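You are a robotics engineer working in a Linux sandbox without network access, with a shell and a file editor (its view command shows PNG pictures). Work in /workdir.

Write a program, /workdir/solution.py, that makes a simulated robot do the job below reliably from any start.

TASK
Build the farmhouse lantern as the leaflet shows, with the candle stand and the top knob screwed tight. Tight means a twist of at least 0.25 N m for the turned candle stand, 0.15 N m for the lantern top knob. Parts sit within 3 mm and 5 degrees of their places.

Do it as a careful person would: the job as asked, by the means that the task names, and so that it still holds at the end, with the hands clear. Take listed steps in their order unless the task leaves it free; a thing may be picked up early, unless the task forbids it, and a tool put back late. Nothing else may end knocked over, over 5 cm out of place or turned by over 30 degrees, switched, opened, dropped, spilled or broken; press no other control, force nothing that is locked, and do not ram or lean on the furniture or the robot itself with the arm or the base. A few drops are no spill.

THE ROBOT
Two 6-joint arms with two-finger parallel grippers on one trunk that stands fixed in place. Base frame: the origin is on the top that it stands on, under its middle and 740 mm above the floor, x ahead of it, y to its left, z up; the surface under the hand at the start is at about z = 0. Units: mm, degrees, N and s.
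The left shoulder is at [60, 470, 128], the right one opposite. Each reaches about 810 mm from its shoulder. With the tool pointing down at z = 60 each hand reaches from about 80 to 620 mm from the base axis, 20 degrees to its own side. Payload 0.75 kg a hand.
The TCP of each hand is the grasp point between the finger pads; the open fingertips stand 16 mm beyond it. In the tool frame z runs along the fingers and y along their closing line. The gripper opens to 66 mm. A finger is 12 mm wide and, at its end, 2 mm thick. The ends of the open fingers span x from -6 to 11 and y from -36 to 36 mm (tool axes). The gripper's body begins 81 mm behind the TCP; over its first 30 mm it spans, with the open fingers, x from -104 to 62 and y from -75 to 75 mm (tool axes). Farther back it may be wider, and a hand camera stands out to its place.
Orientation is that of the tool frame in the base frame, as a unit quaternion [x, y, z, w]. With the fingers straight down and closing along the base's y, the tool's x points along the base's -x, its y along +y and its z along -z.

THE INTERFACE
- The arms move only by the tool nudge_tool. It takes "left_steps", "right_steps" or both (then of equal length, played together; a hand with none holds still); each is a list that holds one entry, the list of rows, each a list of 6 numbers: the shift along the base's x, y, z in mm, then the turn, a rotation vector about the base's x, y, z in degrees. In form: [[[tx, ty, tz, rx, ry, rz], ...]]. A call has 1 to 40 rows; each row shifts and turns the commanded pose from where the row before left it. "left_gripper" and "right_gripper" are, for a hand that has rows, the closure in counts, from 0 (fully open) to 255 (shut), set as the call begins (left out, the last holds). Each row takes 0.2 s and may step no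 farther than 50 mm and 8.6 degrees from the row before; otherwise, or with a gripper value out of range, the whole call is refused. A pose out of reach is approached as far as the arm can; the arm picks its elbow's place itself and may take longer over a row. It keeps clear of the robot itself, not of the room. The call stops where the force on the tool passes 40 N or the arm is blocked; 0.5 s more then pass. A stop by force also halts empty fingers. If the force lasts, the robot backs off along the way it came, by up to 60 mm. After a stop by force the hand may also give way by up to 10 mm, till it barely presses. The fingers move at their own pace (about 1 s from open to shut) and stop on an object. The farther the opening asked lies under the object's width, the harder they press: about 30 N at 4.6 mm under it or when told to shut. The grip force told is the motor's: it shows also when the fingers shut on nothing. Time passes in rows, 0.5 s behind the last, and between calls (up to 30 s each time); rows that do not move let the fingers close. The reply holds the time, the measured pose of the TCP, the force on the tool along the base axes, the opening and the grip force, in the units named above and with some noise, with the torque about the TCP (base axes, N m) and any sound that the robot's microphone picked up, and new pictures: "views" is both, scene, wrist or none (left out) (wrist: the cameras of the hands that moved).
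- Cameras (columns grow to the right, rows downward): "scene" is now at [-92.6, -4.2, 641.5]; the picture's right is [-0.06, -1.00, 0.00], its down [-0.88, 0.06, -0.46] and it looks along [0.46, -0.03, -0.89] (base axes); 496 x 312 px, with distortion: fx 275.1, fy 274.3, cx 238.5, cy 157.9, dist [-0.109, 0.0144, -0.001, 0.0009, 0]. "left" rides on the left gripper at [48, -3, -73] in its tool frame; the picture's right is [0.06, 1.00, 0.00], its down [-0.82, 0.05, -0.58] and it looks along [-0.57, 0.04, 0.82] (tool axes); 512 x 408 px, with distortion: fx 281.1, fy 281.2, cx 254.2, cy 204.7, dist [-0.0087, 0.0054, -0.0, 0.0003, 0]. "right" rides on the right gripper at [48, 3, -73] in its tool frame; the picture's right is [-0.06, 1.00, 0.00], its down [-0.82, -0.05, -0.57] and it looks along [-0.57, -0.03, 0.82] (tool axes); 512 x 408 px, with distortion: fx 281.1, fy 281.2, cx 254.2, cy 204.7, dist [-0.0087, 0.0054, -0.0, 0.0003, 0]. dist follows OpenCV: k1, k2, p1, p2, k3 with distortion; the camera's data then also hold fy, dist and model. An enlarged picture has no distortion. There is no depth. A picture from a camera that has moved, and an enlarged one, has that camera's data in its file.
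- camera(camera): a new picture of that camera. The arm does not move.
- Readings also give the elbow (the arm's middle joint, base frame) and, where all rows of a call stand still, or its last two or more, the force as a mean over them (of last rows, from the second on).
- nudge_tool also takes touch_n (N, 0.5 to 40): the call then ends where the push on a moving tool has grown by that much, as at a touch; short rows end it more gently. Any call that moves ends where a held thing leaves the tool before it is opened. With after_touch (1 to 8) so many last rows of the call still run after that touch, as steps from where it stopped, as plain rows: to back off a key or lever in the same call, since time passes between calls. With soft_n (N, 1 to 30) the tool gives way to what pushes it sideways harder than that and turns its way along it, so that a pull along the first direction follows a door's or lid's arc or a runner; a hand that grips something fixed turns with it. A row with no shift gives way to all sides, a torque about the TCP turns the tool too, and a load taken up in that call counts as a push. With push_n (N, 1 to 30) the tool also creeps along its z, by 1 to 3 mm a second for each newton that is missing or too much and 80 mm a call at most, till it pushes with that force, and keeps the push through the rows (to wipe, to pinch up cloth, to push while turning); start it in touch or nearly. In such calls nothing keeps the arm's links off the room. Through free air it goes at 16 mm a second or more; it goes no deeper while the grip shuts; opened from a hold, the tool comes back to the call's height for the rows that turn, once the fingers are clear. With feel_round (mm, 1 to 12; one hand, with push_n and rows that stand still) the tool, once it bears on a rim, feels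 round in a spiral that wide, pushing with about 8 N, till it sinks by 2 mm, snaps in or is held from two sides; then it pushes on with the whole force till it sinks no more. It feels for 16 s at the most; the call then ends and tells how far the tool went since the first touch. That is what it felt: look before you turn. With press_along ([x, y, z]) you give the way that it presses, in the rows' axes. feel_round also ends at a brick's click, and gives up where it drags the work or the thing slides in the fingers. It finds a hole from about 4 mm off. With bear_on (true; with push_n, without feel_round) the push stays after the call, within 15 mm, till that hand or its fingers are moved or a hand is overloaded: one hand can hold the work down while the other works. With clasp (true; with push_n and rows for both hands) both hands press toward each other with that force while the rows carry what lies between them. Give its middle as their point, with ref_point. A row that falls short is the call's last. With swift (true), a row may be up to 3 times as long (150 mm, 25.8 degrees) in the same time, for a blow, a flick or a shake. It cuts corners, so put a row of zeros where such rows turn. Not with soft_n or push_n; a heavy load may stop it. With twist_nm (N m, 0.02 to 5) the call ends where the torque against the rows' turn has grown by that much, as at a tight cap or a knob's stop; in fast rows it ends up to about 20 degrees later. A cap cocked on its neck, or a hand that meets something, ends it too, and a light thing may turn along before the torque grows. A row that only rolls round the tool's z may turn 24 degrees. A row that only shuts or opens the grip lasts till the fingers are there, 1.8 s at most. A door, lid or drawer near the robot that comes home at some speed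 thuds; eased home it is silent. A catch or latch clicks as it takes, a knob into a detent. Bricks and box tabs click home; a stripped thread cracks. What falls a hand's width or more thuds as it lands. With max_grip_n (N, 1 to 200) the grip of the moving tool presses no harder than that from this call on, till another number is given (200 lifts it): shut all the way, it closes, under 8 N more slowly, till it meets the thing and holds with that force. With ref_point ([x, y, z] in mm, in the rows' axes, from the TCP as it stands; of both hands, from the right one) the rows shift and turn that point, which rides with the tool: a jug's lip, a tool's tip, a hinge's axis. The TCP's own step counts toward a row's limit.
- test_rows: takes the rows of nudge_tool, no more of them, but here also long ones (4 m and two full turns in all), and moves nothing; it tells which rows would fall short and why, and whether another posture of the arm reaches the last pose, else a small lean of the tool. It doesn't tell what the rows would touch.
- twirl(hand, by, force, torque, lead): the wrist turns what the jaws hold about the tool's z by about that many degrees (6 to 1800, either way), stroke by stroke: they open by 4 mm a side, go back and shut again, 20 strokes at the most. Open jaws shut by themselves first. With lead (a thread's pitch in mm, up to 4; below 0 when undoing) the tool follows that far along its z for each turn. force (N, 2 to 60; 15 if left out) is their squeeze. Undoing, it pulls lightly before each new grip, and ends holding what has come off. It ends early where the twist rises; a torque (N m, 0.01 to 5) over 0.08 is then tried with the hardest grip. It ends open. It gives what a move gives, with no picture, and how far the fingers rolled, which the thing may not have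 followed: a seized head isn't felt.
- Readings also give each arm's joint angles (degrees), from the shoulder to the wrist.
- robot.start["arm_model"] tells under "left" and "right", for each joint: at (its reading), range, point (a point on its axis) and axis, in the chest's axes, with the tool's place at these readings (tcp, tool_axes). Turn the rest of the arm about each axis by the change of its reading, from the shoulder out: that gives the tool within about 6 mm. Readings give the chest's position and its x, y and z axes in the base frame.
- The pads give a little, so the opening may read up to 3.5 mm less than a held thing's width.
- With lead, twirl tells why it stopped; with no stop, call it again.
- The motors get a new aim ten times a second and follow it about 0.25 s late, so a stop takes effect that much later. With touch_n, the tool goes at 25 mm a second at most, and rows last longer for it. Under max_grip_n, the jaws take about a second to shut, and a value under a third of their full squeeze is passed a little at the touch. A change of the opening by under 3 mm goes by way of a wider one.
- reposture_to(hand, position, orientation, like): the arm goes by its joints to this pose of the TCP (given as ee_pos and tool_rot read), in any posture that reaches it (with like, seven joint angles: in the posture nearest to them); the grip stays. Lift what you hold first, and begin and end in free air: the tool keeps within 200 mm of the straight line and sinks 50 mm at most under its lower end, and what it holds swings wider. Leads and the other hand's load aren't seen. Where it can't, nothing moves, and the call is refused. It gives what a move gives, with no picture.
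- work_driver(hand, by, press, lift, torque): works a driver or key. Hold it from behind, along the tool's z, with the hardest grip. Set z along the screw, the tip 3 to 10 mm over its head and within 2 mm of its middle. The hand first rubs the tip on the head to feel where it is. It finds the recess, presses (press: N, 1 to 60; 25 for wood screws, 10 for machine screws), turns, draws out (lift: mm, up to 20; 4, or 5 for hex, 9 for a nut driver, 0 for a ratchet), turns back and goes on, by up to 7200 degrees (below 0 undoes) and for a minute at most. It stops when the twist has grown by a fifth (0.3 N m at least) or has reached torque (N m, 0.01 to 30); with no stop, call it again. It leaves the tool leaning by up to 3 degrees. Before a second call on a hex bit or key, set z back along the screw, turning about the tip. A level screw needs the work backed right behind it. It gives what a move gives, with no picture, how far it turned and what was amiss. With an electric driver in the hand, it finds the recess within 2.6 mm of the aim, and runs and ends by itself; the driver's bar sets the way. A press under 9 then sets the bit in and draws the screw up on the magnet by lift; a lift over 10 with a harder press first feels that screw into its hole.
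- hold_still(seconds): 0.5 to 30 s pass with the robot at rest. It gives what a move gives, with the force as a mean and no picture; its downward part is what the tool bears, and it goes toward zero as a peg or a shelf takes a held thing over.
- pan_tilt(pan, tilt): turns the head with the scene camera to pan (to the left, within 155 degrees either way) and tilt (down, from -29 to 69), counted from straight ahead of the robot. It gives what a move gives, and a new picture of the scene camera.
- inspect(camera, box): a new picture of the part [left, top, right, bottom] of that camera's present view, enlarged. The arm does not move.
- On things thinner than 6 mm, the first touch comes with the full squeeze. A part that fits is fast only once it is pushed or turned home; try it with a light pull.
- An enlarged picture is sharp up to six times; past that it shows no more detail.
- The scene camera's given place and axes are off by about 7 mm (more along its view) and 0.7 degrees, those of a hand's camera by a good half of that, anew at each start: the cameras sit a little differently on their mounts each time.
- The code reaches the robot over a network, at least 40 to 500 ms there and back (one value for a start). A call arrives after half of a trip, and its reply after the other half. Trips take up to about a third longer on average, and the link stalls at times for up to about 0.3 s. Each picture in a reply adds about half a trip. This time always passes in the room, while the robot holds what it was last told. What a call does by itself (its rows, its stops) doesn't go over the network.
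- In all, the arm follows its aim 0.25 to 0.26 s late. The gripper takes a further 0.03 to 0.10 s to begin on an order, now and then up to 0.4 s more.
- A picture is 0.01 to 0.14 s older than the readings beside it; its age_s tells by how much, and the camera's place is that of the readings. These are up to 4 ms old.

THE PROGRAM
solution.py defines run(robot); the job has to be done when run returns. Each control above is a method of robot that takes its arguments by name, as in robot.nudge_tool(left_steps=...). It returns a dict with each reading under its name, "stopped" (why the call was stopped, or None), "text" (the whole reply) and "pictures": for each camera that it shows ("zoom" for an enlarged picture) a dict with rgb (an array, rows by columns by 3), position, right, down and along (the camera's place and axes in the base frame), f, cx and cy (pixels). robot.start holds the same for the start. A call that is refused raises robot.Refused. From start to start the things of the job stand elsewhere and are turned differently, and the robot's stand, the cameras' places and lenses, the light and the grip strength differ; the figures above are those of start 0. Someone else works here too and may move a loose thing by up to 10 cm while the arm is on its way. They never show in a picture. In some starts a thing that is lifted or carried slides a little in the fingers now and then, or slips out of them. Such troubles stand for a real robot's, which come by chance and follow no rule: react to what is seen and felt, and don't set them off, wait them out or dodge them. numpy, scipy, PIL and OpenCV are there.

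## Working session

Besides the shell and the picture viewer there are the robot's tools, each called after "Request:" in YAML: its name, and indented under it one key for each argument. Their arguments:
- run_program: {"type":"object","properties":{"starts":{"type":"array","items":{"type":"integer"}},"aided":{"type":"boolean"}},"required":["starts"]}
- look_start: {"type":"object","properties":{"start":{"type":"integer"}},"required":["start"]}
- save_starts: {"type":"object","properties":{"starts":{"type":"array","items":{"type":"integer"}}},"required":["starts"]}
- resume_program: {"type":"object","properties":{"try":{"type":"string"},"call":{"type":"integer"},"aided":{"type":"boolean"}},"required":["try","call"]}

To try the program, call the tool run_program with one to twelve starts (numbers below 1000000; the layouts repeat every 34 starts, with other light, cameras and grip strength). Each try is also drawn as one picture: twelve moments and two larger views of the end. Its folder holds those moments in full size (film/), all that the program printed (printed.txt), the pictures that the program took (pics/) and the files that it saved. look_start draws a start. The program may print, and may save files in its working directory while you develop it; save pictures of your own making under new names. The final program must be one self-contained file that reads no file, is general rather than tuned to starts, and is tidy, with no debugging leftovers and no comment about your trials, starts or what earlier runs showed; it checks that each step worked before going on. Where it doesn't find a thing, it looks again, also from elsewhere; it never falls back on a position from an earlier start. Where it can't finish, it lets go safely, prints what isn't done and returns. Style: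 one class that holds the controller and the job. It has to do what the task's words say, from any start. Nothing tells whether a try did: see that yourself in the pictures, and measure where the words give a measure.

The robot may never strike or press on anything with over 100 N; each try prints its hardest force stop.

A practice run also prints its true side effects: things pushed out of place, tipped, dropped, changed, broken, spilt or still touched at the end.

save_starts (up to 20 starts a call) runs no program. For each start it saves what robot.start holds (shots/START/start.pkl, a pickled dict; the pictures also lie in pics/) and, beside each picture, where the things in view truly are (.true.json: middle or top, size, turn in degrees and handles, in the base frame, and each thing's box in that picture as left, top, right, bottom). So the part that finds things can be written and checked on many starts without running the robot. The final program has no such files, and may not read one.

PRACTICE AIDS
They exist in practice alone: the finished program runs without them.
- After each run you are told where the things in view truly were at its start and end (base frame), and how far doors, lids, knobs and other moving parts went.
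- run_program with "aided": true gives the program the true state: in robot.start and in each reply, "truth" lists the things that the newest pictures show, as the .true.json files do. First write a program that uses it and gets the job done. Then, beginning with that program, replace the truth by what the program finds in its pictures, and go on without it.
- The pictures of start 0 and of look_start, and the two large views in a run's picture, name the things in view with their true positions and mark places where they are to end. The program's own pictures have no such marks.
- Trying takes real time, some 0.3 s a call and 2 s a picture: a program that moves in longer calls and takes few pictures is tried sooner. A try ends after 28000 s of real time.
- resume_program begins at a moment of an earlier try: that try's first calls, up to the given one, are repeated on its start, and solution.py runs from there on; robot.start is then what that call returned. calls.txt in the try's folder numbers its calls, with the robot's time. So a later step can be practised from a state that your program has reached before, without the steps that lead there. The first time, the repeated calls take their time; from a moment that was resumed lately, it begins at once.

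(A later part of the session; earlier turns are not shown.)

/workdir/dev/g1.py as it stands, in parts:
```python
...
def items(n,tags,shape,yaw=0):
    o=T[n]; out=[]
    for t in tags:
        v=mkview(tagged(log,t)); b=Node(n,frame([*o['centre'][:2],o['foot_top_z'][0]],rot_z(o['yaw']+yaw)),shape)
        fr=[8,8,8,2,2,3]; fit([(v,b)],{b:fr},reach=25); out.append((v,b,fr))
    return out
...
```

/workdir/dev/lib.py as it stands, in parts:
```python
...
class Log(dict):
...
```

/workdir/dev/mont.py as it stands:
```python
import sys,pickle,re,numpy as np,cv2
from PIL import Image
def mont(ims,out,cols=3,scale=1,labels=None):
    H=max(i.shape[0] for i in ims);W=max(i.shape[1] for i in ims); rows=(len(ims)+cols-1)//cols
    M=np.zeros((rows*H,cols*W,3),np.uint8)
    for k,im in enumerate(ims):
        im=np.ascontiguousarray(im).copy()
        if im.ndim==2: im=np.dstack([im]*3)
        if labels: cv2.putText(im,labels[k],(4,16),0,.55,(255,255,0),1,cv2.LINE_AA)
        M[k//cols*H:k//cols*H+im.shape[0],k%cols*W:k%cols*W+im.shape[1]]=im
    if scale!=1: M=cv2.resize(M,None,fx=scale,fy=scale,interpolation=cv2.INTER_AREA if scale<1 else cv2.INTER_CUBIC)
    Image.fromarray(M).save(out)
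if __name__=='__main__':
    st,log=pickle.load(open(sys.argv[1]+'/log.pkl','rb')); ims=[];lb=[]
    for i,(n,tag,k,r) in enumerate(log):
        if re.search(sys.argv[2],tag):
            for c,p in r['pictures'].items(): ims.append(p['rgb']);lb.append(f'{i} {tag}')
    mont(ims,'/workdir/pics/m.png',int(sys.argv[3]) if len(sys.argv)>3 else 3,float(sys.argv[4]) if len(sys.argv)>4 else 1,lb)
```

```bash
cd /workdir && cat src/f_steps.py src/g_top.py
```

```text
    # ------------------------------------------------------------ picking up

    def pick_costs(self, arm, body):
        """The cost of each grasp on the body."""
        hands = body.pose @ grasps(body.name)[0]
        costs = self.costs(arm, [hands, backed(hands, 30), backed(hands, STANDOFF)], opening_for(body.name, 9),
                           close=[body] + self.built, ground=self.ground(body.middle))
        return costs + arm.strain(arm.joints_for(shifted(hands, 30 * UP))) / 2

    def put_costs(self, arm, body, seat, hands, pivots=()):
        """The cost of each grasp at a seat; also with the part pivoted between the pads by the given angles."""
        hands = seat @ hands
        stages = [hands @ frame(PAD, rot_y(angle)) @ frame(-PAD) for angle in pivots]
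        stages += [hands, backed(hands, 40), shifted(hands, (PARTS[body.name].clear + 12) * UP)]
        return self.costs(arm, stages, opening_for(body.name, 5), close=self.built, without=[body], ground=0)

    def best_carry(self, body, seats):
        """The cheapest way to take a body to one of the seats: cost, arm, grasp and seat."""
        best = (np.inf, None, None, None)
        hands, drawbacks = grasps(body.name)
        for arm in self.arms:
            picks = self.pick_costs(arm, body)
            kinds = np.flatnonzero(np.isfinite(picks).any(axis=0))
            for seat in seats if len(kinds) else ():
                puts = self.put_costs(arm, body, seat.pose, hands[:, kinds], (-5, 5) if body.name == "rib" else ())
                costs = (picks.min(axis=0) + drawbacks)[kinds] + 1.5 * puts.min(axis=0)
                kind = kinds[costs.argmin()]
                if costs.min() < best[0]:
                    best = (costs.min(), arm, hands[picks[:, kind].argmin(), kind], seat)
        return best

    def sight_part(self, arm, body, reach, earlier=()):
        """Measures a part from the hand that is about to take it, with any earlier views of it. Returns the view."""
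        view, before = self.picture_of(arm.camera, [body], reach + 4), body.pose
        body.pivot = body.shape.middle
        outlines = self.fit_anew([(view, body)], {body: [reach, reach, 2.5, 0.5, 0.5, 4]}, reach=reach, tries=4)
        if body.name in self.lost and body in self.loose and not earlier:
            flat, body.pose = (1.15 * match(outlines), body.pose, outlines), before
            outlines = self.fit_anew([(view, body)], {body: ASKEW}, reach=reach, tries=30, scatter=ASKEW)
            _, body.pose, outlines = max(flat, (match(outlines), body.pose, outlines), key=lambda item: item[0])
        if outlines[0].support < 0.55 or outlines[0].strength < 0.04:
            body.pose = before
            if body in self.loose:
                self.lose(body)
                self.ghosts.append(body)
            raise Mishap(f"the {body.name} is not where it was")
        view.camera = Node(arm.name, arm.camera.pose)
        if earlier:
            self.fit([(each, body) for each in (view, *earlier)], {body: [2, 2, 2, 0.5, 0.5, 2]}, widths=(1, 0.6, 0.35))
        return view

    def sight_load(self, arm):
        """Looks how the part sits in the fingers. Only a far better match counts as a slip."""
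        body, view = arm.load, self.picture_of(arm.camera, [arm.load], 10)
        outlines = self.fit_anew([(view, body)], {body: STEADY}, tries=6)
        fits, held = [(1.5 * match(outlines), body.local)], body.local
        for spread, tries in [(IN_HAND, 10)] + [(SLIPPED, 40)] * (outlines[0].support < 0.65):
            body.local = held
            outlines = self.fit_anew([(view, body)], {body: spread}, reach=3, tries=tries, scatter=spread)
            fits.append((match(outlines), body.local))
        body.local = max(fits, key=lambda item: item[0])[1]

    def clasp(self, arm, body, grasp):
        self.settle(arm, body.pose @ grasp, 1.5)
        self.grip(arm, 0)
        if not PARTS[body.name].width - 6 < arm.opening < PARTS[body.name].width + 3:
            raise Mishap(f"the fingers did not get hold of the {body.name}")

    def hold(self, arm, body, grasp):
        """Notes a part as the hand's load. The pads have centred it and turned it flat to themselves."""
        body.attach(arm.hand)
        along = unit(grasp[2, :3] * [1, 0, 1])
        body.pivot, body.axes = apply(grasp, PAD), np.c_[np.cross([0, 1, 0], along), [0, 1, 0], along]
        drift, body.local = body.drift(inverse(grasp)), inverse(grasp)
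        body.nudge(drift * [1, 0, 1, 0, 1, 0])
        self.forget(body)
        self.loose.append(body)
        arm.load = body

    def pick(self, arm, body, grasp):
        """Takes hold of a loose part, if the grasp still suits it when it is seen from close by."""
        arm.bias = np.zeros(6)
        self.travel(arm, arm.joints_for(backed(body.pose @ grasp, STANDOFF)), opening_for(body.name, 9))
        view = self.sight_part(arm, body, 20)
        room = {"close": self.bodies, "ground": self.ground(body.middle) - 3}
        if self.gaps(arm, arm.joints_for(body.pose @ grasp)[None], arm.opening, **room)[0] < -12:
            raise Mishap(f"the {body.name} lies otherwise than it seemed")
        self.settle(arm, backed(body.pose @ grasp, 24), 2.5)
        self.sight_part(arm, body, 4, [view])
        self.clasp(arm, body, grasp)
        arm.source = body.pose
        self.hold(arm, body, grasp)

    def lift(self, arm):
        self.retreat(arm, 70 * UP)
        self.sight_load(arm)

    # ------------------------------------------------------------ putting in place

    def seats(self, name):
        """The places where a part may go next, each riding on what carries it."""
        part = PARTS[name]
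        if name != "rib":
            return [Node(name, frame(part.seat * UP), parent=self.part(part.support))]
        seats = [Node(name, pose @ frame([MORTISE_RADIUS, 0, part.seat]), parent=self.floor)
                 for pose in turned(range(0, 360, 90))]
        return [seat for seat in seats if all(np.linalg.norm(seat.place - rib.place) > 30 for rib in self.ribs)]

    def observe(self, arm, body, spread):
        """Measures the hand and a part against what has been built, with the hand's camera and the scene camera.

        Returns the part's outlines."""
        reckoned, high = arm.hand.pose, self.part("block")
        near = self.picture_of(arm.camera, [body], 8)
        wide = self.picture_of(arm.camera, [high] if high else [self.floor] + self.ribs, 20 if high else 6)
        scene = Node("scene", self.scene.pose)
        far = self.picture(scene, np.vstack([apply(body.pose, body.shape.corners), body.place - 40 * UP]), 25)
        others = [other for other in self.built if other is not body]
        plain = [other for other in others if other.name not in ("dish", "chimney")]
        free = {arm.hand: HAND_SPREAD, scene: [1, 1, 1, 0.1, 0.1, 0.1]}
        self.fit([(view, other) for view in (wide, far) for other in plain], free, widths=(4, 2.5, 1.2))
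        self.fit_anew([(near, body), (far, body)], {body: spread, arm.hand: [2, 2, 2, FIXED, FIXED, FIXED]}, reach=3)
        free.update({other: WOBBLE[other.name] for other in others if other.name in WOBBLE})
        outlines = self.fit([(view, other) for other in others + [body] for view in (near, wide, far)],
                            {**free, body: spread}, widths=(1.5, 0.8, 0.4))
        arm.bias = arm.bias + step_between(reckoned, arm.hand.pose)
        return outlines[-3:]

    def holding(self, arm, seat, height, offset=(0, 0)):
        """The hand's pose that has its load that high over a seat."""
        return seat.pose @ frame([*offset, height]) @ inverse(arm.load.local)

    def hover(self, arm, seat, height, within, offset=(0, 0)):
        self.settle(arm, self.holding(arm, seat, height, offset), within, arm.load.local[:3, 3])

    def height_over(self, arm, seat):
        """Looks how high the load is over its seat. A slip along its axis is noted; a lean is left to its guide."""
        before = arm.load.local
        self.sight_load(arm)
        arm.load.local = before @ frame(apply(inverse(before), arm.load.local[:3, 3]) * UP)
        return apply(inverse(seat.pose), arm.load.place)[2]

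    def lower(self, arm, seat, height, speed, offset):
        """Lowers the load toward that height over its seat, and tells the height that it has reached."""
        self.glide(arm, self.holding(arm, seat, height, offset), speed, pressing=True, touch_n=20)
        return self.height_over(arm, seat)

    def wiggle(self, arm, seat, height, offset):
        """Turns the load to and fro while it is aimed at that height, so that it slides down a chamfer."""
        poses = seat.pose @ frame([*offset, height], rot_z(4 * np.sin(np.arange(1, 17) * np.pi / 4)))
        self.drive({arm: arm.joints_for(poses @ inverse(arm.load.local))}, pressing=True)
        return self.height_over(arm, seat)

    def sink(self, arm, seat, height, enough, speed, offset):
        """Lowers the load, with a wiggle where it stays higher than enough, and tells the height that it has reached."""
        reached = self.lower(arm, seat, height, speed, offset)
        return reached if reached < enough else self.wiggle(arm, seat, height - 2, offset)

    def approach(self, arm, seat):
        """Brings the load over its seat, turned as suits the arm best, and follows the lantern if that has been moved."""
        body, part = arm.load, PARTS[arm.load.name]
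        turns = symmetries(body.name)
        arm.bias = np.zeros(6)
        for _ in range(4):
            costs = self.put_costs(arm, body, seat.pose, turns @ inverse(body.local))
            if not np.isfinite(costs).any():
                break
            seat.local = seat.local @ turns[costs.argmin()]
            goals = arm.joints_for(np.array([self.holding(arm, seat, part.clear + rise) for rise in (26, 19, 12)]))
            self.travel(arm, goals[np.isfinite(arm.strain(goals)).argmax()])
            if self.look_at_floor() < 6:
                self.observe(arm, body, IN_HAND)
                if part.clear > part.entry:
                    self.hover(arm, seat, part.clear + 7, 2.0)
                    self.observe(arm, body, IN_HAND)
                    self.hover(arm, seat, part.clear + 5, 1.5)
                    if self.glide(arm, self.holding(arm, seat, part.entry + 7), 0.15, touch_n=20):
                        raise Mishap(f"something is in the way of the {body.name}")
                return
        raise Mishap(f"the {body.name} cannot be put in place as it is held")

    def push_home(self, arm, seat, offset=(0, 0)):
        """Takes the load down its guide, and tells how high it stays over the height at which it should rest."""
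        rest = resting_height(arm.load.name)
        return self.sink(arm, seat, rest - 5, rest + 2, 0.15, offset) - rest

    def enter(self, arm, seat):
        """Takes the load into its guide and down to the height at which it rests."""
        part, rest = PARTS[arm.load.name], resting_height(arm.load.name)
        depth = min(part.entry - rest + 3, 12)
        inside = part.entry + 1 - 0.6 * depth
        for attempt in range(6):
            offset = level(137 * attempt)[:2] * (attempt > 1) * attempt / 2.5
            self.hover(arm, seat, part.entry + 5, 2.0)
            if attempt:
                self.look_at_floor()
            self.observe(arm, arm.load, IN_HAND)
            if not np.isfinite(self.put_costs(arm, arm.load, seat.pose, inverse(arm.load.local)[None])[0]):
                raise Mishap(f"the {arm.load.name} has turned too far in the fingers")
            self.hover(arm, seat, part.entry + 3, 1.0, offset)
            if (self.sink(arm, seat, part.entry - depth, inside, 0.06, offset) < inside
                    and self.push_home(arm, seat, offset) < max(2, inside - 4 - rest)):
                return
            self.glide(arm, self.holding(arm, seat, part.entry + 5, offset), 0.3)
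        raise Mishap(f"the {arm.load.name} does not go in")

    def release(self, arm, body, distance=40):
        arm.load = None
        self.grip(arm, opening_for(body.name, 5))
        self.retreat(arm, -distance * arm.hand.pose[:3, 2])

    def shows(self, arm, body):
        """Measures a part that is thought to be in the lantern, and tells whether it is there at all."""
        before = body.local
        if agreement(self.observe(arm, body, [0.2, 0.2, 2, 1, 1, 1] if body.name == "rib" else [1, 1, 2, 2, 2, 1])) > 0.52:
            return True
        body.local = before
        return False

    def seated(self, body, seat, leeway=2.3):
        off = inverse(seat.pose) @ body.pose
        return off[2, 3] < resting_height(body.name) + leeway and lean_of(off) < 4

    def install(self, body, seat):
        """Notes a part as resting on its seat."""
        body.attach(seat.parent)
        body.local, body.pivot = shifted(seat.local, resting_height(body.name) * UP), 10 * UP
        self.forget(body)
        self.built.append(body)

    def leave(self, arm, seat):
        """Lets go of the load in its place. Where it stays high, the hand takes it again and works it down."""
        body = arm.load
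        for leeway in (2.3, 3.0, 4.0):
            if not arm.load:
                self.clasp(arm, body, grasp)
                self.hold(arm, body, grasp)
                self.wiggle(arm, seat, resting_height(body.name) - 10, (0, 0))
            grasp = inverse(body.local)
            self.install(body, seat)
            self.release(arm, body)
            if not self.shows(arm, body):
                break
            if self.seated(body, seat, leeway):
                return
        self.lose(body)
        raise Mishap(f"the {body.name} does not sit in its place")

    def put(self, arm, seat):
        """Puts the part that the hand has taken hold of in its place. It may be in its guide already."""
        off, turns = inverse(seat.pose) @ arm.load.pose, symmetries(arm.load.name)
        if np.hypot(*off[:2, 3]) < 4 and off[2, 3] < PARTS[arm.load.name].entry - 3:
            seat.local = seat.local @ turns[(turns[:, :3, 0] @ off[:3, 0]).argmax()]
            self.push_home(arm, seat)
        else:
            self.lift(arm)
            self.approach(arm, seat)
            self.enter(arm, seat)
        self.leave(arm, seat)

    def spots(self, body, count):
        """Free places on the table, well apart and handy for both arms, at which a part may be set down."""
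        places = box(range(130, 470, 30), range(-420, 421, 30), [0])
        room = self.room_at(places, [body])
        order = np.argsort(np.linalg.norm(places - [250, 0, 0], axis=1) - 3 * np.minimum(room - body.size, 60))
        chosen = []
        for place in places[order[room[order] > body.size + 10]]:
            if len(chosen) < count and all(np.linalg.norm(place - other) > 100 for other in chosen):
                chosen.append(place)
        poses = rests(body.name)[0]
        return [shifted(poses[len(poses) // 2], place + self.ground(place) * UP) for place in chosen]

    def set_down(self, arm, poses):
        """Puts the load down on the table, in the first of these poses of it that the hand can give it."""
        body = arm.load
        for pose in poses:
            hands = pose @ symmetries(body.name) @ inverse(body.local)
            costs = self.costs(arm, [hands, backed(hands, 40), shifted(hands, 30 * UP)], opening_for(body.name, 5),
                               close=[body], ground=self.ground(apply(pose, body.shape.middle)) - 1.5)
            if np.isfinite(costs).any():
                break
        else:
            raise Mishap(f"the {body.name} cannot be set down")
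        hand = hands[costs.argmin()]
        pose = hand @ body.local
        self.travel(arm, arm.joints_for(shifted(hand, 30 * UP)))
        self.settle(arm, shifted(hand, 12 * UP), 3)
        self.glide(arm, shifted(hand, -2 * UP), 0.2, pressing=True)
        body.attach(None)
        body.pose = pose
        self.release(arm, body)

    def best_relay(self, body):
        """The cheapest way to a place on the table from which a part is easier to put in: cost, arm, grasp and place."""
        best, own = (np.inf, None, None, None), body.pose
        for pose in self.spots(body, 7):
            cost, arm, grasp, _ = self.best_carry(body, [Node(body.name, pose)])
            if cost < best[0]:
                body.pose = pose
                cost += self.best_turn(body)[0] if body.name == "rib" else self.best_carry(body, self.seats(body.name))[0]
                body.pose = own
                best = min(best, (cost, arm, grasp, pose), key=lambda item: item[0])
        return best

    # ------------------------------------------------------------ turning

    def swing(self, arm, axis, angle, weight, speed, shift=np.zeros(3), **options):
        """Turns the hand clockwise about an upright axis that rides on it, while it presses down with that force.

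        Tells whether it was stopped, and how far it has turned."""
        shares, start = np.linspace(0, 1, int(angle / 5) + 2), arm.pose_at(arm.aim)
        path = arm.joints_for(shifted(swung(start, apply(start, axis), -angle * shares), shares[:, None] * shift))
        fine = (np.abs(np.diff(path, axis=0, prepend=path[:1])) < 25) & (path > arm.LOW - 4) & (path < arm.HIGH + 4)
        path = path[np.logical_and.accumulate(fine.all(axis=1))]
        if len(path) < 2:
            return None, 0.0
        rows = arm.paced(path, speed)
        stopped = self.drive({arm: np.vstack([rows[:1], arm.bearing(rows, weight)])}, pressing=True, **options)
        return stopped, angle * shares[np.abs(path - arm.joints).sum(axis=1).argmin()]

    def best_stroke(self, body, wanted):
        """The arm and the grasp that can turn a screwed part farthest toward the wanted angle, and how far that is."""
        hands = frame(PARTS[body.name].grip * UP, tool(0, np.arange(0, 81, 10))) @ frame(-PAD * UP)
        hands = turned(range(0, -360, -10))[:, None] @ hands
        poses, opening = body.pose @ hands, opening_for(body.name, 9)
        strokes = []
        for arm in self.arms:
            starts, costs = (self.costs(arm, [poses, backed(poses, 30)], opening, close=self.built, without=ignored)
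                             for ignored in ([body], self.built))
            joints = arm.joints_for(poses)
            smooth = np.abs(np.roll(joints, -1, axis=0) - joints).max(axis=2) < 22
            for limit, fewest, drawback in ((3.5, 4, 0), (9, 2, 500)):
                for first, kind in np.argwhere(starts < limit):
                    run = np.roll(costs[:, kind], -first)
                    count = np.argmin(np.r_[(run[1:] < limit) & np.roll(smooth[:, kind], -first)[:-1], False])
                    angle = min(10 * count, wanted)
                    worth = angle - 10 * (run[:int(angle / 10) + 1].mean() + starts[first, kind]) - 5 * kind
                    if count >= fewest:
                        strokes.append((worth - drawback, arm, hands[first, kind], angle))
        if not strokes:
            raise Mishap(f"no hand can turn the {body.name}")
        return max(strokes, key=lambda stroke: stroke[0])[1:]

    def take_to_turn(self, body, wanted):
        """Takes hold of a screwed part. Returns the arm, the part's axis in the hand, and how far the hand can turn."""
        arm, grasp, angle = self.best_stroke(body, wanted)
        seated = body.local
        try:
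            self.travel(arm, arm.joints_for(backed(body.pose @ grasp, 30)), opening_for(body.name, 9))
            self.sight_part(arm, body, 5)
            self.clasp(arm, body, grasp)
            return arm, apply(inverse(arm.hand.pose), body.place) * [1, 0, 1], angle
        finally:
            body.local = seated

    def stroke(self, body, wanted):
        """Turns a screwed part on by one stroke, and pulls it further where it resists.

        Tells how far it turned freely, and whether it then held against the twist."""
        twist, weight = SCREWS[body.name]
        arm, axis, angle = self.take_to_turn(body, wanted)
        before = self.floor.pose
        stopped, angle = self.swing(arm, axis, angle - 12, weight, 1.3 if wanted > 90 else 0.5, twist_nm=twist)
        if stopped:
            self.swing(arm, axis, 20, weight, 0.25)
        self.release(arm, body, 30)
        self.look_at_floor()
        along = -step_between(before, self.floor.pose)[5]
        return max(angle - along, 0), bool(stopped) or along > 15

    def screw(self, body):
        """Screws a part down till it has gone the thread's length and holds against the twist in stroke after stroke."""
        firm = 0
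        while firm < (2 if self.wound[body.name] > 0.8 * THREAD_TURN else 6) and self.wound[body.name] < 1.6 * THREAD_TURN:
            angle, held = self.stroke(body, 90 if firm else 372)
            firm = held + firm * (held and angle < 45)
            self.wound[body.name] += max(angle, 10)
        body.local = frame(PARTS[body.name].seat * UP)
        self.tight.append(body)

    def berth(self):
        """A free place for the lantern, close to where it first stood, that the arms reach well."""
        places = self.site + np.array([radius * level(angle) for radius in (0, 14, 27, 40) for angle in range(0, 360, 20)])
        cramped = np.maximum(118 - self.room_at(places, self.built), 0)
        return places[(np.linalg.norm(places - HANDY, axis=1) + 5 * cramped).argmin()]

    def turn_floor(self, wanted):
        """Turns the lantern clockwise by its candle stand, which that keeps tight."""
        stand = self.part("stand")
        arm, axis, angle = self.take_to_turn(stand, wanted)
        before, shift = arm.hand.pose, np.clip(self.berth() - self.floor.place, -22, 22) * min(angle / 60, 1)
        self.swing(arm, axis, angle + 7, 1.0, 0.7, shift)
        self.floor.pose = frame(apply(arm.hand.pose, axis) * [1, 1, 0],
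                                rot_z(step_between(before, arm.hand.pose)[5]) @ self.floor.pose[:3, :3])
        self.release(arm, stand, 45)
        self.look_at_floor()

    def best_turn(self, rib):
        """The cost of putting a rib in, and how far the lantern should first be turned clockwise for that."""
        own, seats, costs = self.floor.pose, self.seats("rib"), {}
        for angle in range(0, 360, 15):
            if min(costs.values(), default=np.inf) > 2.5 + angle / 90:
                self.floor.pose = swung(own, own[:3, 3], [-angle])[0]
                costs[angle] = self.best_carry(rib, seats)[0] + 2 * (angle > 0) + angle / 90
        self.floor.pose = own
        return min((cost, angle) for angle, cost in costs.items())
    # ------------------------------------------------------------ checking and recovering

    def clear_hands(self):
        """Sets down what a hand holds, and takes both arms out of the way."""
        for arm in self.arms:
            if arm.load:
                self.retreat(arm, (PARTS[arm.load.name].clear + 15) * UP)
                self.sight_load(arm)
                self.set_down(arm, [arm.source] * (self.ground(arm.source[:3, 3]) < FLOOR_TOP) + self.spots(arm.load, 9))
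            elif arm.away and self.gaps(arm, arm.joints[None], arm.opening)[0] < 15:
                self.grip(arm, min(arm.opening + 12, 66))
                self.retreat(arm, -40 * arm.hand.pose[:3, 2])
        for arm in self.arms:
            if arm.away:
                self.travel(arm, arm.home)

    def glimpse(self, body, spread):
        """The outline of a part in the lantern, fitted to a picture of the scene camera."""
        view = self.picture_of(self.scene, [body], 10 + 2 * spread[2])
        return self.fit_anew([(view, body)], {body: spread}, tries=10, scatter=spread)[0]

    def examine(self, body):
        """Tells from a close look with a hand's camera whether a part is in the lantern."""
        for arm in sorted(self.arms, key=lambda arm: np.linalg.norm(arm.shoulder - body.middle)):
            for joints in self.viewpoints(arm, body.middle, (15, 30, 45), (body.size + 130, body.size + 170))[:1]:
                arm.bias = np.zeros(6)
                self.travel(arm, joints, 66)
                there = self.shows(arm, body)
                self.travel(arm, arm.home)
                if there:
                    return True
        return False

    def review(self):
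        """Checks that each part that has been put in is still in its place."""
        self.look_at_floor()
        for body in self.built[1:]:
            known = body.local
            outline, body.local = self.glimpse(body, [0.7, 0.7, 1, 0.7, 0.7, 0.7]), known
            if (outline.support < 0.6 or outline.strength < 0.1) and not self.examine(body):
                self.lose(body)

    def search_seats(self, name):
        """Looks whether a part that was lost near the lantern has come to rest in its guide."""
        for seat in self.seats(name):
            if self.missing(name) and np.linalg.norm((self.lost.get(name, UP) - self.floor.place)[:2]) < 110:
                body = Node(name, seat.pose, SHAPES[name])
                self.install(body, seat)
                outline = self.glimpse(body, [0.7, 0.7, PARTS[name].entry / 3, 1, 1, 1])
                if (outline.support < 0.4 and len(outline.points) > 40) or not self.examine(body):
                    self.forget(body)
                elif not self.seated(body, seat):
                    self.forget(body)
                    body.attach(None)
                    self.loose.append(body)

    def recover(self):
        """After a mishap: frees the hands, and finds out anew where everything is."""
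        self.clear_hands()
        self.review()
        self.search_seats(self.undone()[0])
        self.resurvey()
        self.scout()

    # ------------------------------------------------------------ the job as a whole

    def undone(self):
        """The steps of the leaflet that are still to do, in their order."""
        done = collections.Counter(body.name for body in self.built if body.name not in SCREWS or body in self.tight)
        return [name for index, name in enumerate(STEPS) if done[name] < STEPS[:index + 1].count(name)]

    def work_on(self, name):
        """Takes a step of the leaflet, or prepares it."""
        if name in SCREWS and self.part(name):
            return self.screw(self.part(name))
        bodies = [body for body in self.loose if body.name == name]
        if not bodies:
            raise Mishap(f"the {name} was not found")
        body = min(bodies, key=lambda body: np.linalg.norm(body.middle - self.floor.place))
        self.look_at_floor()
        cost, angle = self.best_turn(body) if name == "rib" else (np.inf, 0)
        if angle and cost < AWKWARD + 4:
            return self.turn_floor(angle)
        carry = self.best_carry(body, self.seats(name))
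        cost, arm, grasp, pose = self.best_relay(body) if carry[0] > AWKWARD else carry
        if cost + 4 < carry[0]:
            self.pick(arm, body, grasp)
            self.lift(arm)
            return self.set_down(arm, [pose])
        cost, arm, grasp, seat = carry
        if arm is None:
            raise Mishap(f"no hand can take the {name} to its place")
        self.pick(arm, body, grasp)
        return self.put(arm, seat)

    def assemble(self):
        """Works through the leaflet. A step that goes wrong is tried again, in another way where there is one."""
        rounds, mishap = collections.Counter(), None
        while steps := self.undone():
            rounds[len(steps)] += 1
            if rounds[len(steps)] > 12:
                raise mishap or Mishap(f"no headway is made with the {steps[0]}")
            try:
                if mishap:
                    self.recover()
                    mishap = None
                for name in self.undone()[:1]:
                    self.work_on(name)
                if len(self.undone()) < len(steps):
                    self.setbacks.clear()
                if not self.undone():
                    self.clear_hands()
                    self.review()
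            except Mishap as trouble:
                mishap = trouble
                self.setbacks += [arm.hand.pose for arm in self.arms if arm.away]

    def prepare(self):
        """Surveys the table and calibrates the cameras and the arms; where that fails, with the head turned otherwise."""
        for pan, tilt in ((0, 58), (6, 54), (-6, 62)):
            try:
                self.survey(pan, tilt)
                self.calibrate_cameras()
                self.calibrate_arms()
                return self.scout()
            except Mishap as trouble:
                mishap = trouble
                self.clear_hands()
        raise mishap

    def build(self):
        try:
            self.prepare()
            self.assemble()
        except Mishap as mishap:
            print(f"Giving up: {mishap}. Not done: {', '.join(self.undone())}.")
        with contextlib.suppress(Mishap):
            self.clear_hands()


def run(robot):
    LanternBuilder(robot).build()
```

```bash
cd /workdir && cat dev/harness.py dev/x5.py dev/lib.py dev/p1.py dev/ed.py dev/tr.sh
```

```text
# ================================================================ development harness
import os, pickle, time, sys, glob, traceback
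np.set_printoptions(precision=1, suppress=True, linewidth=200)
_NAMES={'lantern floor':'floor','small glass dish':'dish','flameless votive':'votive','glass chimney':'chimney','lantern rib':'rib','lantern crown block':'block','tin lantern roof':'roof','boxwood ring':'ring','large spacer bead':'bead','turned candle stand':'stand','lantern top knob':'knob','lantern rib tray':'tray','lantern parts tray':'tray','lantern leaflet':'leaflet'}
class _P(pickle.Pickler):
    def persistent_id(s,o):
        if isinstance(o,type) and o.__name__ in('Node','Arm','View'): return ('c',o.__name__)
        if isinstance(o,(Lathe,Solid)): return ('s',next((k for k,v in SHAPES.items() if v is o),None))
class _U(pickle.Unpickler):
    def persistent_load(s,p): return globals()[p[1]] if p[0]=='c' else SHAPES.get(p[1])
def _draw(view,outs):
    im=view.rgb.copy()
    for o in outs:
        if not len(o.points): continue
        px=view.project(apply(o.body.pose,o.points))[0] if not hasattr(o,'px') else o.px
        for (u,v),w in zip(px,o.w): cv2.circle(im,(int(u*16),int(v*16)),11,(0,255,0) if w>.3 else (255,0,0),-1,cv2.LINE_AA,4)
    return im
class Tap:
    def __init__(s,robot,n=0):
        s.r=robot; s.start=robot.start; s.n=n; s.f=open('log.pkl','wb'); s.t=robot.start.get('time_s',0); s.truth={}; s.ov={}; s.last=robot.start
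        s.out=open('trace.txt','w'); os.makedirs('ov',exist_ok=True); s.dump('start',{},robot.start); s.t0=time.time(); s.b=None; s.m=[]
    def dump(s,name,k,r):
        q=dict(r); q['pictures']={c:{**p,'rgb':cv2.imencode('.png',p['rgb'],[cv2.IMWRITE_PNG_COMPRESSION,1])[1]} for c,p in r['pictures'].items()}
        pickle.dump((s.n,name,k,q),s.f); s.f.flush()
        seen={}
        for o in r.get('truth') or []: seen.setdefault(_NAMES.get(o['name'],o['name']),[]).append(o)
        s.truth.update(seen)
    def say(s,*a): print('%4d %5.0fs'%(s.n,s.t),*a,file=s.out,flush=True)
    def flush(s):
        for v,outs in s.ov.items(): cv2.imwrite('ov/%04d.jpg'%getattr(v,'n',s.n),_draw(v,list(outs.values())[-14:])[...,::-1],[cv2.IMWRITE_JPEG_QUALITY,92])
        s.ov={}
    def __getattr__(s,name):
        if name=='Refused': return s.r.Refused
        def f(**k):
            if name!='inspect': s.flush()
            r=getattr(s.r,name)(**k); s.n+=1; s.t=r.get('time_s',s.t); s.dump(name,k,r)
            if 'left_ee_pos' in r: s.last=r
            extra=[l for l in r['text'].split('\n') if not l.startswith(('left','right','time_s','chest','head','truth'))]
            extra=[l for l in extra if not l.startswith('stops so far')]
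            if name!='inspect' and (r['stopped'] or extra): s.say('   !!',name,'|'.join(extra).replace('; the commanded pose is now the measured one','')[:300])
            return r
        return f
_fit=fit
def fit(pairs,free,*a,**k):
    outs=_fit(pairs,free,*a,**k)
    for o in outs:
        if len(o.points):
            o.px=o.view.project(apply(o.body.pose,o.points))[0]; o.w=o.misses(.5)[1] if o.found is not None else np.zeros(len(o.px))
            TAP.ov.setdefault(o.view,{})[o.body]=o
    TAP.outs=outs
    return outs
_vinit=View.__init__
def _vi(s,*a): _vinit(s,*a); s.n=TAP.n
View.__init__=_vi
def _short(a):
    if isinstance(a,(Arm,Node)): return a.name
    if isinstance(a,np.floating): return '%.2f'%a
    if isinstance(a,np.ndarray): return str(a[:3,3]) if a.shape==(4,4) else str(a) if a.size<=8 else 'arr'
    if isinstance(a,(list,tuple)): return '('+','.join(map(_short,a[:6]))+')'
    if isinstance(a,float): return '%.2f'%a
    if isinstance(a,(View,dict,Outline)): return '.'
    return str(a)[:30]
def _sup(): return ' '.join('%s:%s %.2f/%d'%(o.view.camera.name[0],o.body.name[:3],o.support,len(o.points)) for o in TAP.outs if len(o.points)>15)
def _true(b):
    "true offset of a body's box middle from the floor's axis, against the believed one"
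    T=TAP.truth
    if b.name not in T or 'floor' not in T: return ''
    c=b.shape.corners; m=apply(b.pose,(c.min(0)+c.max(0))/2)-TAP.b.floor.place
    o=min(T[b.name],key=lambda o:np.linalg.norm(np.array(o['centre'])-np.array(T['floor'][0]['centre'])*[1,1,0]-m))
    return 'rel %s true %s tilt %.1f/%s yaw %s'%(m,np.array(o['centre'])-np.array(T['floor'][0]['centre'])*[1,1,0],lean_of(b.pose),o['tilt'],o['yaw'])
def _trace(name,after=None):
    f=getattr(LanternBuilder,name,None)
    if f is None: return
    def g(s,*a,**k):
        t=time.process_time(); n=TAP.n; pre={x:x.local for x in s.bodies}
        try: r=f(s,*a,**k)
        except Mishap as e: TAP.say(name,*map(_short,a),'MISHAP',e); raise
        if name=='best_carry' and sys._getframe(1).f_code.co_name=='best_turn': return r
        TAP.say(name,*map(_short,a[:4]),'->',_short(r) if r is not None and name not in('observe',) else '','[%d calls %.1fs]'%(TAP.n-n,time.process_time()-t),after(s,a,r,pre) if after else '')
        return r
    setattr(LanternBuilder,name,g)
def _mv(b,pre): return b.drift(pre[b]) if b in pre else ''
_trace('travel',lambda s,a,r,p:a[0].joints)
_trace('settle',lambda s,a,r,p:step_between(a[1],a[0].hand.pose))
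_trace('sight_floor',lambda s,a,r,p:(step_between(a[0].hand.pose,r) if r is not None else '',_sup()))
_trace('sight_part',lambda s,a,r,p:'moved %s %s like %.2f'%(_mv(a[1],p),_sup(),s.likeness(TAP.outs[0])))
_trace('sight_load',lambda s,a,r,p:'moved %s %s w %.1f match %s'%(_mv(a[0].load,p),_sup(),a[0].opening,'%.0f %.0f'%(TAP.m[-13],TAP.m[-1]) if len(TAP.m)>12 else ''))
_match=match
def match(o):
    m=_match(o); TAP.m=TAP.m[-20:]+[m]; return m
_trace('observe',lambda s,a,r,p:'bias %s body %s\n             %s\n             %s'%(a[0].bias,_mv(a[1],p),_sup(),_true(a[1])))
_trace('lower',lambda s,a,r,p:'xy %s F %s %s'%(apply(inverse(a[1].pose),a[0].load.place)[:2],a[0].force,_true(a[0].load)))
_trace('wiggle',lambda s,a,r,p:'xy %s F %s %s'%(apply(inverse(a[1].pose),a[0].load.place)[:2],a[0].force,_true(a[0].load)))
_trace('grip',lambda s,a,r,p:(a[0].opening,a[0].squeeze))
_trace('swing',lambda s,a,r,p:'%s %s F %s T %s'%(a[0].joints,a[0].hand.place,a[0].force,(a[0].torque*100).round()))
_trace('turn_floor',lambda s,a,r,p:'%s floor %s'%(_raw('stand'),_raw('floor')))
_trace('stroke',lambda s,a,r,p:'%s floor %s'%(_raw(a[0].name),_raw('floor')))
_trace('look_at_floor',lambda s,a,r,p:'%s %.1f %s'%(s.floor.place[:2],heading_of(s.floor.pose[:3,0]),_sup()))
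def _raw(n): return ' '.join('%s y%s t%s'%(o['centre'],o['yaw'],o['tilt']) for o in TAP.truth.get(n,[]))
for _n in('survey','best_carry','best_stroke','best_turn','seated','pick','put','screw','relocate','calibrate_cameras','resurvey','clear_hands','set_down','locate'): _trace(_n)
def checkpoint(b,tag):
    with open('ck_%04d.pkl'%TAP.n,'wb') as f: _P(f).dump({k:v for k,v in b.__dict__.items() if k!='robot'})
    TAP.say('==== CHECKPOINT',tag,'real %.0fs'%(time.time()-TAP.t0))
_work=LanternBuilder.work_on
def _w(b,name):
    n=len(b.undone()); _work(b,name)
    if len(b.undone())<n or name in SCREWS: checkpoint(b,name)
LanternBuilder.work_on=_w
def run(robot):
    global TAP
    TAP=Tap(robot,RESUME[1] if RESUME else 0)
    if RESUME:
        b=LanternBuilder.__new__(LanternBuilder); b.__dict__=_U(open('/workdir/runs/%s/ck_%04d.pkl'%RESUME,'rb')).load(); b.robot=TAP
        for a in b.arms: a.hand.shape=hand_shape(round(a.opening)); a.__dict__.setdefault('forearm',Node('forearm',frame([0,0,2000]),SHAPES['forearm'])); a.__dict__.setdefault('source',None)
        b.__dict__.setdefault('tight',[x for x in b.built if x.name=='stand'])
        if 'left_ee_pos' in robot.start:
            for a in b.arms:
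                j=a.joints; a.read(robot.start)
                if np.abs(j-a.joints).max()>2.5: print('RESUME MISMATCH',j,a.joints); return
    else: b=LanternBuilder(TAP)
    TAP.b=b
    try: main(b)
    except Exception as e: print("EXC",repr(e)); TAP.say(traceback.format_exc()[-1500:])
    finally: TAP.flush(); TAP.say('END real %.0fs cpu %.0fs'%(time.time()-TAP.t0,time.process_time()))
def main(b):
    if not RESUME: b.prepare(); checkpoint(b,'prepared')
    b.assemble(); b.clear_hands(); print('DONE')
import os
os.environ["OMP_NUM_THREADS"]=os.environ["OPENBLAS_NUM_THREADS"]="1"
import glob,pickle,sys
exec(compile("".join(open(_f).read() for _f in sorted(glob.glob("/workdir/src/*.py"))),"/workdir/dev/all.py","exec"))
from mont import mont
np.set_printoptions(precision=2,suppress=True,linewidth=170)
def campose(p): 
    R=np.c_[p['right'],p['down'],p['along']]; u,s,v=np.linalg.svd(R); return frame(p['position'],u@v)
def load(run,start='*'):
    return pickle.load(open(glob.glob(f'/workdir/runs/{run:03d}_start{start}/log.pkl')[0],'rb'))
def tagged(log,tag):
    return [r for n,t,k,r in log if t==tag and r['pictures']][0]
def mkview(r,cam=None):
    p=list(r['pictures'].values())[0]; return View(p,cam or Node('cam',campose(p)))
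def draw(view,outs,k=1,gam=1):
    im=cv2.resize(view.rgb,None,fx=k,fy=k,interpolation=cv2.INTER_CUBIC)
    if gam!=1: im=(255*(im/255.)**gam).astype(np.uint8)
    for o in outs:
        if o.view is not view or not len(o.points): continue
        px=view.project(apply(o.body.pose,o.points))[0]
        w=o.misses(.5)[1] if o.found is not None else np.ones(len(px))
        for (u,v),ww in zip((px+.5)*k-.5,w): cv2.circle(im,(int(u*16),int(v*16)),14,(0,255,0) if ww>.3 else (255,0,0),-1,cv2.LINE_AA,4)
    return im
def shapefit(make,p0,sig,items,rounds=(1.5,1,.6,.4,.3,.3),verbose=True):
    "items: (view, body, free). Refits the shape's parameters along with the poses."
    p0=np.array(p0,float); p=p0.copy(); sig=np.broadcast_to(np.array(sig,float),p.shape); act=np.flatnonzero(sig>0)
    def edges_like(ref,shape,eye):
        def cp(a,b):
            for k in('ring','ring_angle','side','side_share','line','share'):
                if hasattr(a,k): setattr(b,k,getattr(a,k))
            for x,y in zip(getattr(a,'turned',[]),getattr(b,'turned',[])): cp(x,y)
        cp(ref,shape); return shape.edges(eye)[0]
    for w in rounds:
        sh=make(p); alts=[make(p+np.eye(len(p))[j]*.02) for j in act]; outs=[]
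        n=len(act)+6*len(items); A=np.zeros((n,n)); b=np.zeros(n)
        A[range(len(act)),range(len(act))]=1/sig[act]**2; b[:len(act)]=-(p-p0)[act]/sig[act]**2
        for i,(v,body,fr) in enumerate(items):
            body.shape=sh; o=fit([(v,body)],{body:fr},widths=(w,))[0]; o=Outline(v,body); o.search(2*w); outs.append(o)
            m,wt=o.misses(w); P,ways=o.gradients(); eye=apply(inverse(body.pose),v.camera.place); J=np.zeros((len(m),n))
            for j,a in enumerate(alts): J[:,j]=((edges_like(sh,a,eye)[o.index]-o.points)@body.pose[:3,:3].T*ways).sum(1)/.02
            s=len(act)+6*i; J[:,s:s+6]=np.c_[ways,np.radians(np.cross(P-body.place,ways))]
            wt=wt/(.15**2+(.5/o.scale)**2)*.3; A+=(J.T*wt)@J; b+=J.T@(wt*m); A[range(s,s+6),range(s,s+6)]+=1/np.array(fr,float)**2
        d=np.linalg.solve(A,b); p[act]+=d[:len(act)]
        for i,(v,body,fr) in enumerate(items): body.pose=stepped(body.pose,d[len(act)+6*i:][:6])
    sd=np.zeros(len(p)); sd[act]=np.sqrt(np.diag(np.linalg.inv(A)))[:len(act)]
    outs=[]
    for v,body,fr in items: body.shape=make(p); outs+=fit([(v,body)],{body:fr},widths=(.35,))
    if verbose: print(p,'\n sd',sd,'\n support',[round(o.support,2) for o in outs])
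    return p,outs
def undist(p):
    if 'dist' not in p: return p
    K=np.array([[p['f'],0,p['cx']],[0,p['fy'],p['cy']],[0,0,1]]); K2=K.copy(); K2[1,1]=p['f']
    q=dict(p); q['rgb']=cv2.undistort(p['rgb'],K,np.array(p['dist']),None,K2); return q
def toolpose(r,h): return frame(r[h+'_ee_pos'],Rotation.from_quat(r[h+'_tool_rot']).as_matrix())
def mount(r,h): return inverse(toolpose(r,h))@campose(r['pictures'][h])
class Lines:
    def __init__(s,sh): s.edges=sh.edges
    def hides(s,P,e): return np.zeros(len(P),bool)
def rundir(run): return glob.glob('/workdir/runs/%03d_start%s'%(int(str(run).split('_')[0]),(str(run).split('_')+['*'])[1]))[0]
class Log(dict):
    def __init__(s,run):
        s.dir=rundir(run); f=open(s.dir+'/log.pkl','rb')
        while 1:
            try: n,name,k,r=pickle.load(f)
            except EOFError: break
            s[n]=(name,k,r)
    def reply(s,n):
        r=dict(s[n][2]); r['pictures']={c:{**p,'rgb':cv2.imdecode(p['rgb'],1)} for c,p in r['pictures'].items()}; return r
    def pic(s,n): return list(s.reply(n)['pictures'].values())[0]
class _U(pickle.Unpickler):
    def persistent_load(s,p): return globals()[p[1]] if p[0]=='c' else SHAPES.get(p[1])
def restore(run,n,k='ck'):
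    b=LanternBuilder.__new__(LanternBuilder); b.__dict__=_U(open(rundir(run)+'/%s_%04d.pkl'%(k,n),'rb')).load()
    for a in b.arms: a.hand.shape=hand_shape(round(a.opening)); a.__dict__.setdefault('forearm',Node('forearm',frame([0,0,2000]),SHAPES['forearm'])); a.__dict__.setdefault('source',None)
    return b

class Fake:
    "gives the logged replies from call n on"
    def __init__(s,L,n): s.L,s.n=L,n-1
    def __getattr__(s,name):
        def f(**k):
            s.n+=1; assert s.L[s.n][0]==name,(s.n,name); return s.L.reply(s.n)
        return f
def truth(L,n,name): return [(o['centre'],o['yaw'],o['tilt']) for o in L[n][2].get('truth',[]) if name in o['name'] and 'tray' not in o['name']]
def state(run,n):
    b=LanternBuilder.__new__(LanternBuilder); b.__dict__=_U(open(rundir(run)+'/st/%04d.pkl'%n,'rb')).load()
    for a in b.arms: a.hand.shape=hand_shape(round(a.opening))
    return b
Fake.Refused=type('Refused',(Exception,),{})
# offline: rib feasibility per layout
from d4 import *
import json
def layout(k):
    st=pickle.load(open(f'/workdir/shots/{k}/start.pkl','rb')); b=LanternBuilder(type('R',(),{'start':st})); T={}
    for f in glob.glob(f'/workdir/shots/{k}/pics/*.true.json'):
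        J=json.load(open(f)); J=J if isinstance(J,list) else J.get('things',J)
        for o in J: T[(o['name'],round(o['centre'][1]/20))]=o
    for o in T.values():
        n=NAMES[o['name']]; x=Node(n,truepose(n,o),SHAPES[n])
        if n=='floor': b.floor=x; b.built=[x]
        elif n in('tray','leaflet'): b.fixtures.append(x)
        else: b.loose.append(x)
    return b
def stack(b,names):
    for n in names:
        x=([y for y in b.loose if y.name==n] or [Node(n,frame(),SHAPES[n])])[0]; b.forget(x); P=PARTS[n]; x.pose=b.part(P.support).pose@frame(P.seat*UP); b.built.append(x)
if __name__=='__main__':
  for k in range(17):
    b=layout(k); stack(b,STEPS[:4]); ribs=[x for x in b.loose if x.name=='rib']; r=ribs[0]; t=time.time()
    M=b.floor.pose@turned([0,90,180,270])@frame([74,0,9]); pk=b.pick_costs(b.left,r,r.pose)[0]; dr=grasps('rib')[1]; out=[]
    for i in range(4):
        a=(pk+1.5*b.put_costs(b.left,r,M[i])[0]+dr).min(); keep=list(b.built); b.built+=[Node('rib',M[j],SHAPES['rib']) for j in range(4) if j!=i]
        c=(pk+1.5*b.put_costs(b.left,r,M[i])[0]+dr).min(); e=[b.put_costs(x,r,M[i]).min() for x in b.arms]; b.built=keep; out.append('%4.0f: %4.1f %4.1f (%3.1f %3.1f)'%(heading_of(M[i][:3,0]),a,c,*e))
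    print(k,b.floor.place[:2],' | '.join(out),'%.1fs'%(time.time()-t),len(b.fixtures),flush=True)
def sub(f,a,b):
    f='/workdir/src/'+[x for x in __import__('os').listdir('/workdir/src') if x.startswith(f)][0]
    s=open(f).read(); assert s.count(a)==1,(f,s.count(a),a[:80]); open(f,'w').write(s.replace(a,b))
def method(f,name,new):
    "replaces a method of the builder"
    import re
    f='/workdir/src/'+[x for x in __import__('os').listdir('/workdir/src') if x.startswith(f)][0]
    s=open(f).read(); m=list(re.finditer(r'^    def %s\(.*?(?=^    def |^    @|^    # ---|^\S|\Z)'%name,s,re.S|re.M)); assert len(m)==1,(name,len(m))
    open(f,'w').write(s[:m[0].start()]+(new.strip('\n')+'\n\n' if new else '')+s[m[0].end():])
#!/bin/bash
# tr.sh RUN pattern [from to] : filtered trace
f=$(ls -d /workdir/runs/$(printf %03d $((10#${1%%_*})))_start${2:-*} | head -1)/trace.txt
awk -v a=${4:-0} -v b=${5:-99999} '{ if ($2 ~ /s$/ && $1+0>0) n=$1+0; if (n>=a && n<=b) print }' $f | grep -E "$3" | sed -E 's/\[[0-9]+ calls [0-9.]+s\]//; s/ +/ /g; s/\(3,0.40,3,2,5,0.01\)//; s/\(1,1,2,2,2,2\)//' | cut -c1-${W:-210}
```

```bash
cd /workdir && cat dev/d4.py | head -20 && cd dev && python3 - <<'E'
from lib import *
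L=Log('024_5')
for n in (0,1,2,3,4,20,21,22,23):
    name,k,r=L[n]; print(n,name,str(k)[:80],list(r.keys())[:30] if n in (1,3) else '', {c:({kk:(vv if kk!='rgb' else cv2.imdecode(vv,1).shape) for kk,vv in p.items()}) for c,p in r['pictures'].items()} if n in (2,3,21,22,23) else '')
print(L[0][2]['truth'][:3])
E
```

```text
from d2 import *
LYING=np.array([[0,0,1],[-1,0,0],[0,-1,0.]])
def truepose(name,o):
    c=np.array(o['centre']); 
    if name=='rib':
        R=rot_z(o['yaw']+90)@LYING; return frame(c*[1,1,0]+[0,0,12]-R@[-28.5,0,100],R)
    if name=='leaflet': return frame(c*[1,1,0]+rot_z(o['yaw']+90)@[-96,0,0],rot_z(o['yaw']+90))
    return frame([c[0],c[1],o['foot_top_z'][0]],rot_z(o['yaw']+(90 if name=='tray' else 0)))
if __name__=='__main__':
  items=[]; COL={}
  for k in (0,1,4,5,6,7,8,11,14):
    st,log=load(8,k); P=[r['pictures']['zoom'] for n,t,kk,r in log if t=='tile']; T=truths(st,log)
    cam=Node('scene',campose(P[0])); c0=cam.pose; v=overhead(P,cam)
    B=[Node(n,truepose(n,o),SHAPES[n]) for n in T for o in T[n]]
    fl=[b for b in B if b.name=='floor'][0]
    fit([(v,fl)],{cam:[7,7,15,.7,.7,.7]},reach=25,widths=(5,2.5,1.2))
    use=[b for b in B if b.name in('floor','rib','block','roof','stand','dish','votive')]; p0={b:b.pose for b in B}
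    FR={b:[1,1,.2,.01,.01,1] for b in use}; FR[cam]=[7,7,15,.7,.7,.7]
    O=fit([(v,b) for b in use],FR,widths=(8,5,2.5,1.2,.6,.35))
    print(k,step_between(c0,cam.pose),' '.join('%s %.1f(%.1f)'%(o.body.name[:3],o.support,np.linalg.norm(o.body.place-p0[o.body][:3,3])) for o in O))
0 start {}  
1 nudge_tool {'left_steps': [[[4.2476055027570965, 5.9008123842708144, 3.371378245943248, -0. ['stopped', 'text', 'time_s', 'left_ee_pos', 'left_tool_rot', 'left_contact_force', 'left_torque', 'left_grip_width', 'left_gripper_force', 'left_joint angles', 'left_elbow', 'right_ee_pos', 'right_tool_rot', 'right_contact_force', 'right_torque', 'right_grip_width', 'right_gripper_force', 'right_joint angles', 'right_elbow', "left joints allow a turn about the tool's z of", "right joints allow a turn about the tool's z of", 'chest position', 'chest axes', 'head pan, tilt', 'truth', 'pictures'] 
2 pan_tilt {'pan': 0, 'tilt': 58}  {'scene': {'position': array([-86.8,   0.1, 647. ]), 'right': array([ 0., -1.,  0.]), 'down': array([-0.85, -0.  , -0.53]), 'along': array([ 0.53,  0.  , -0.85]), 'f': 257.3, 'cx': 238.5, 'cy': 157.9, 'fy': 256.6, 'dist': array([-0.11,  0.01, -0.  ,  0.  ,  0.  ]), 'model': 'radial', 'age_s': 0.038, 'rgb': (312, 496, 3)}}
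3 inspect {'camera': 'scene', 'box': [0, 30, 145, 121]} ['stopped', 'text', '2.77 times; it has an f, cx and cy of its own', 'truth', 'pictures'] {'zoom': {'position': array([-86.8,   0.1, 647. ]), 'right': array([ 0., -1.,  0.]), 'down': array([-0.85, -0.  , -0.53]), 'along': array([ 0.53,  0.  , -0.85]), 'f': 712.0, 'cx': 759.2, 'cy': 410.9, 'age_s': 0.024, 'rgb': (312, 496, 3)}}
4 inspect {'camera': 'scene', 'box': [117, 30, 262, 121]}  
20 inspect {'camera': 'right', 'box': [0.0, 0.0, 512.0, 408.0]}  
21 nudge_tool {'left_steps': [[[7.411876853588893, -2.33095245343236, -1.6744939389832325, -0.  {}
22 nudge_tool {'left_steps': [[[0.0, 0.0, 0.0, 0.0, 0.0, 0.0], [0.0, 0.0, 0.0, 0.0, 0.0, 0.0],  {}
23 inspect {'camera': 'left', 'box': [27.3, 0.0, 451.4, 338.0]}  {'zoom': {'position': array([279.7, 160.2, 206.8]), 'right': array([0.79, 0.62, 0.01]), 'down': array([ 0.51, -0.65,  0.56]), 'along': array([ 0.35, -0.44, -0.83]), 'f': 338.2, 'cx': 274.0, 'cy': 247.7, 'age_s': 0.029, 'rgb': (410, 512, 3)}}
[{'name': 'lantern floor', 'centre': [333.0, 87.0, 22.0], 'size': [190.0, 190.0, 43.0], 'yaw': -98.0, 'tilt': 0, 'foot_top_z': [0.0, 43.0]}, {'name': 'small glass dish', 'centre': [458.0, -170.0, 12.0], 'size': [92.0, 92.0, 16.0], 'yaw': 0.0, 'tilt': 0, 'foot_top_z': [4.0, 20.0]}, {'name': 'flameless votive', 'centre': [423.0, -66.0, 29.0], 'size': [34.0, 34.0, 57.0], 'yaw': -168.0, 'tilt': 0, 'foot_top_z': [0.0, 57.0]}]
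```

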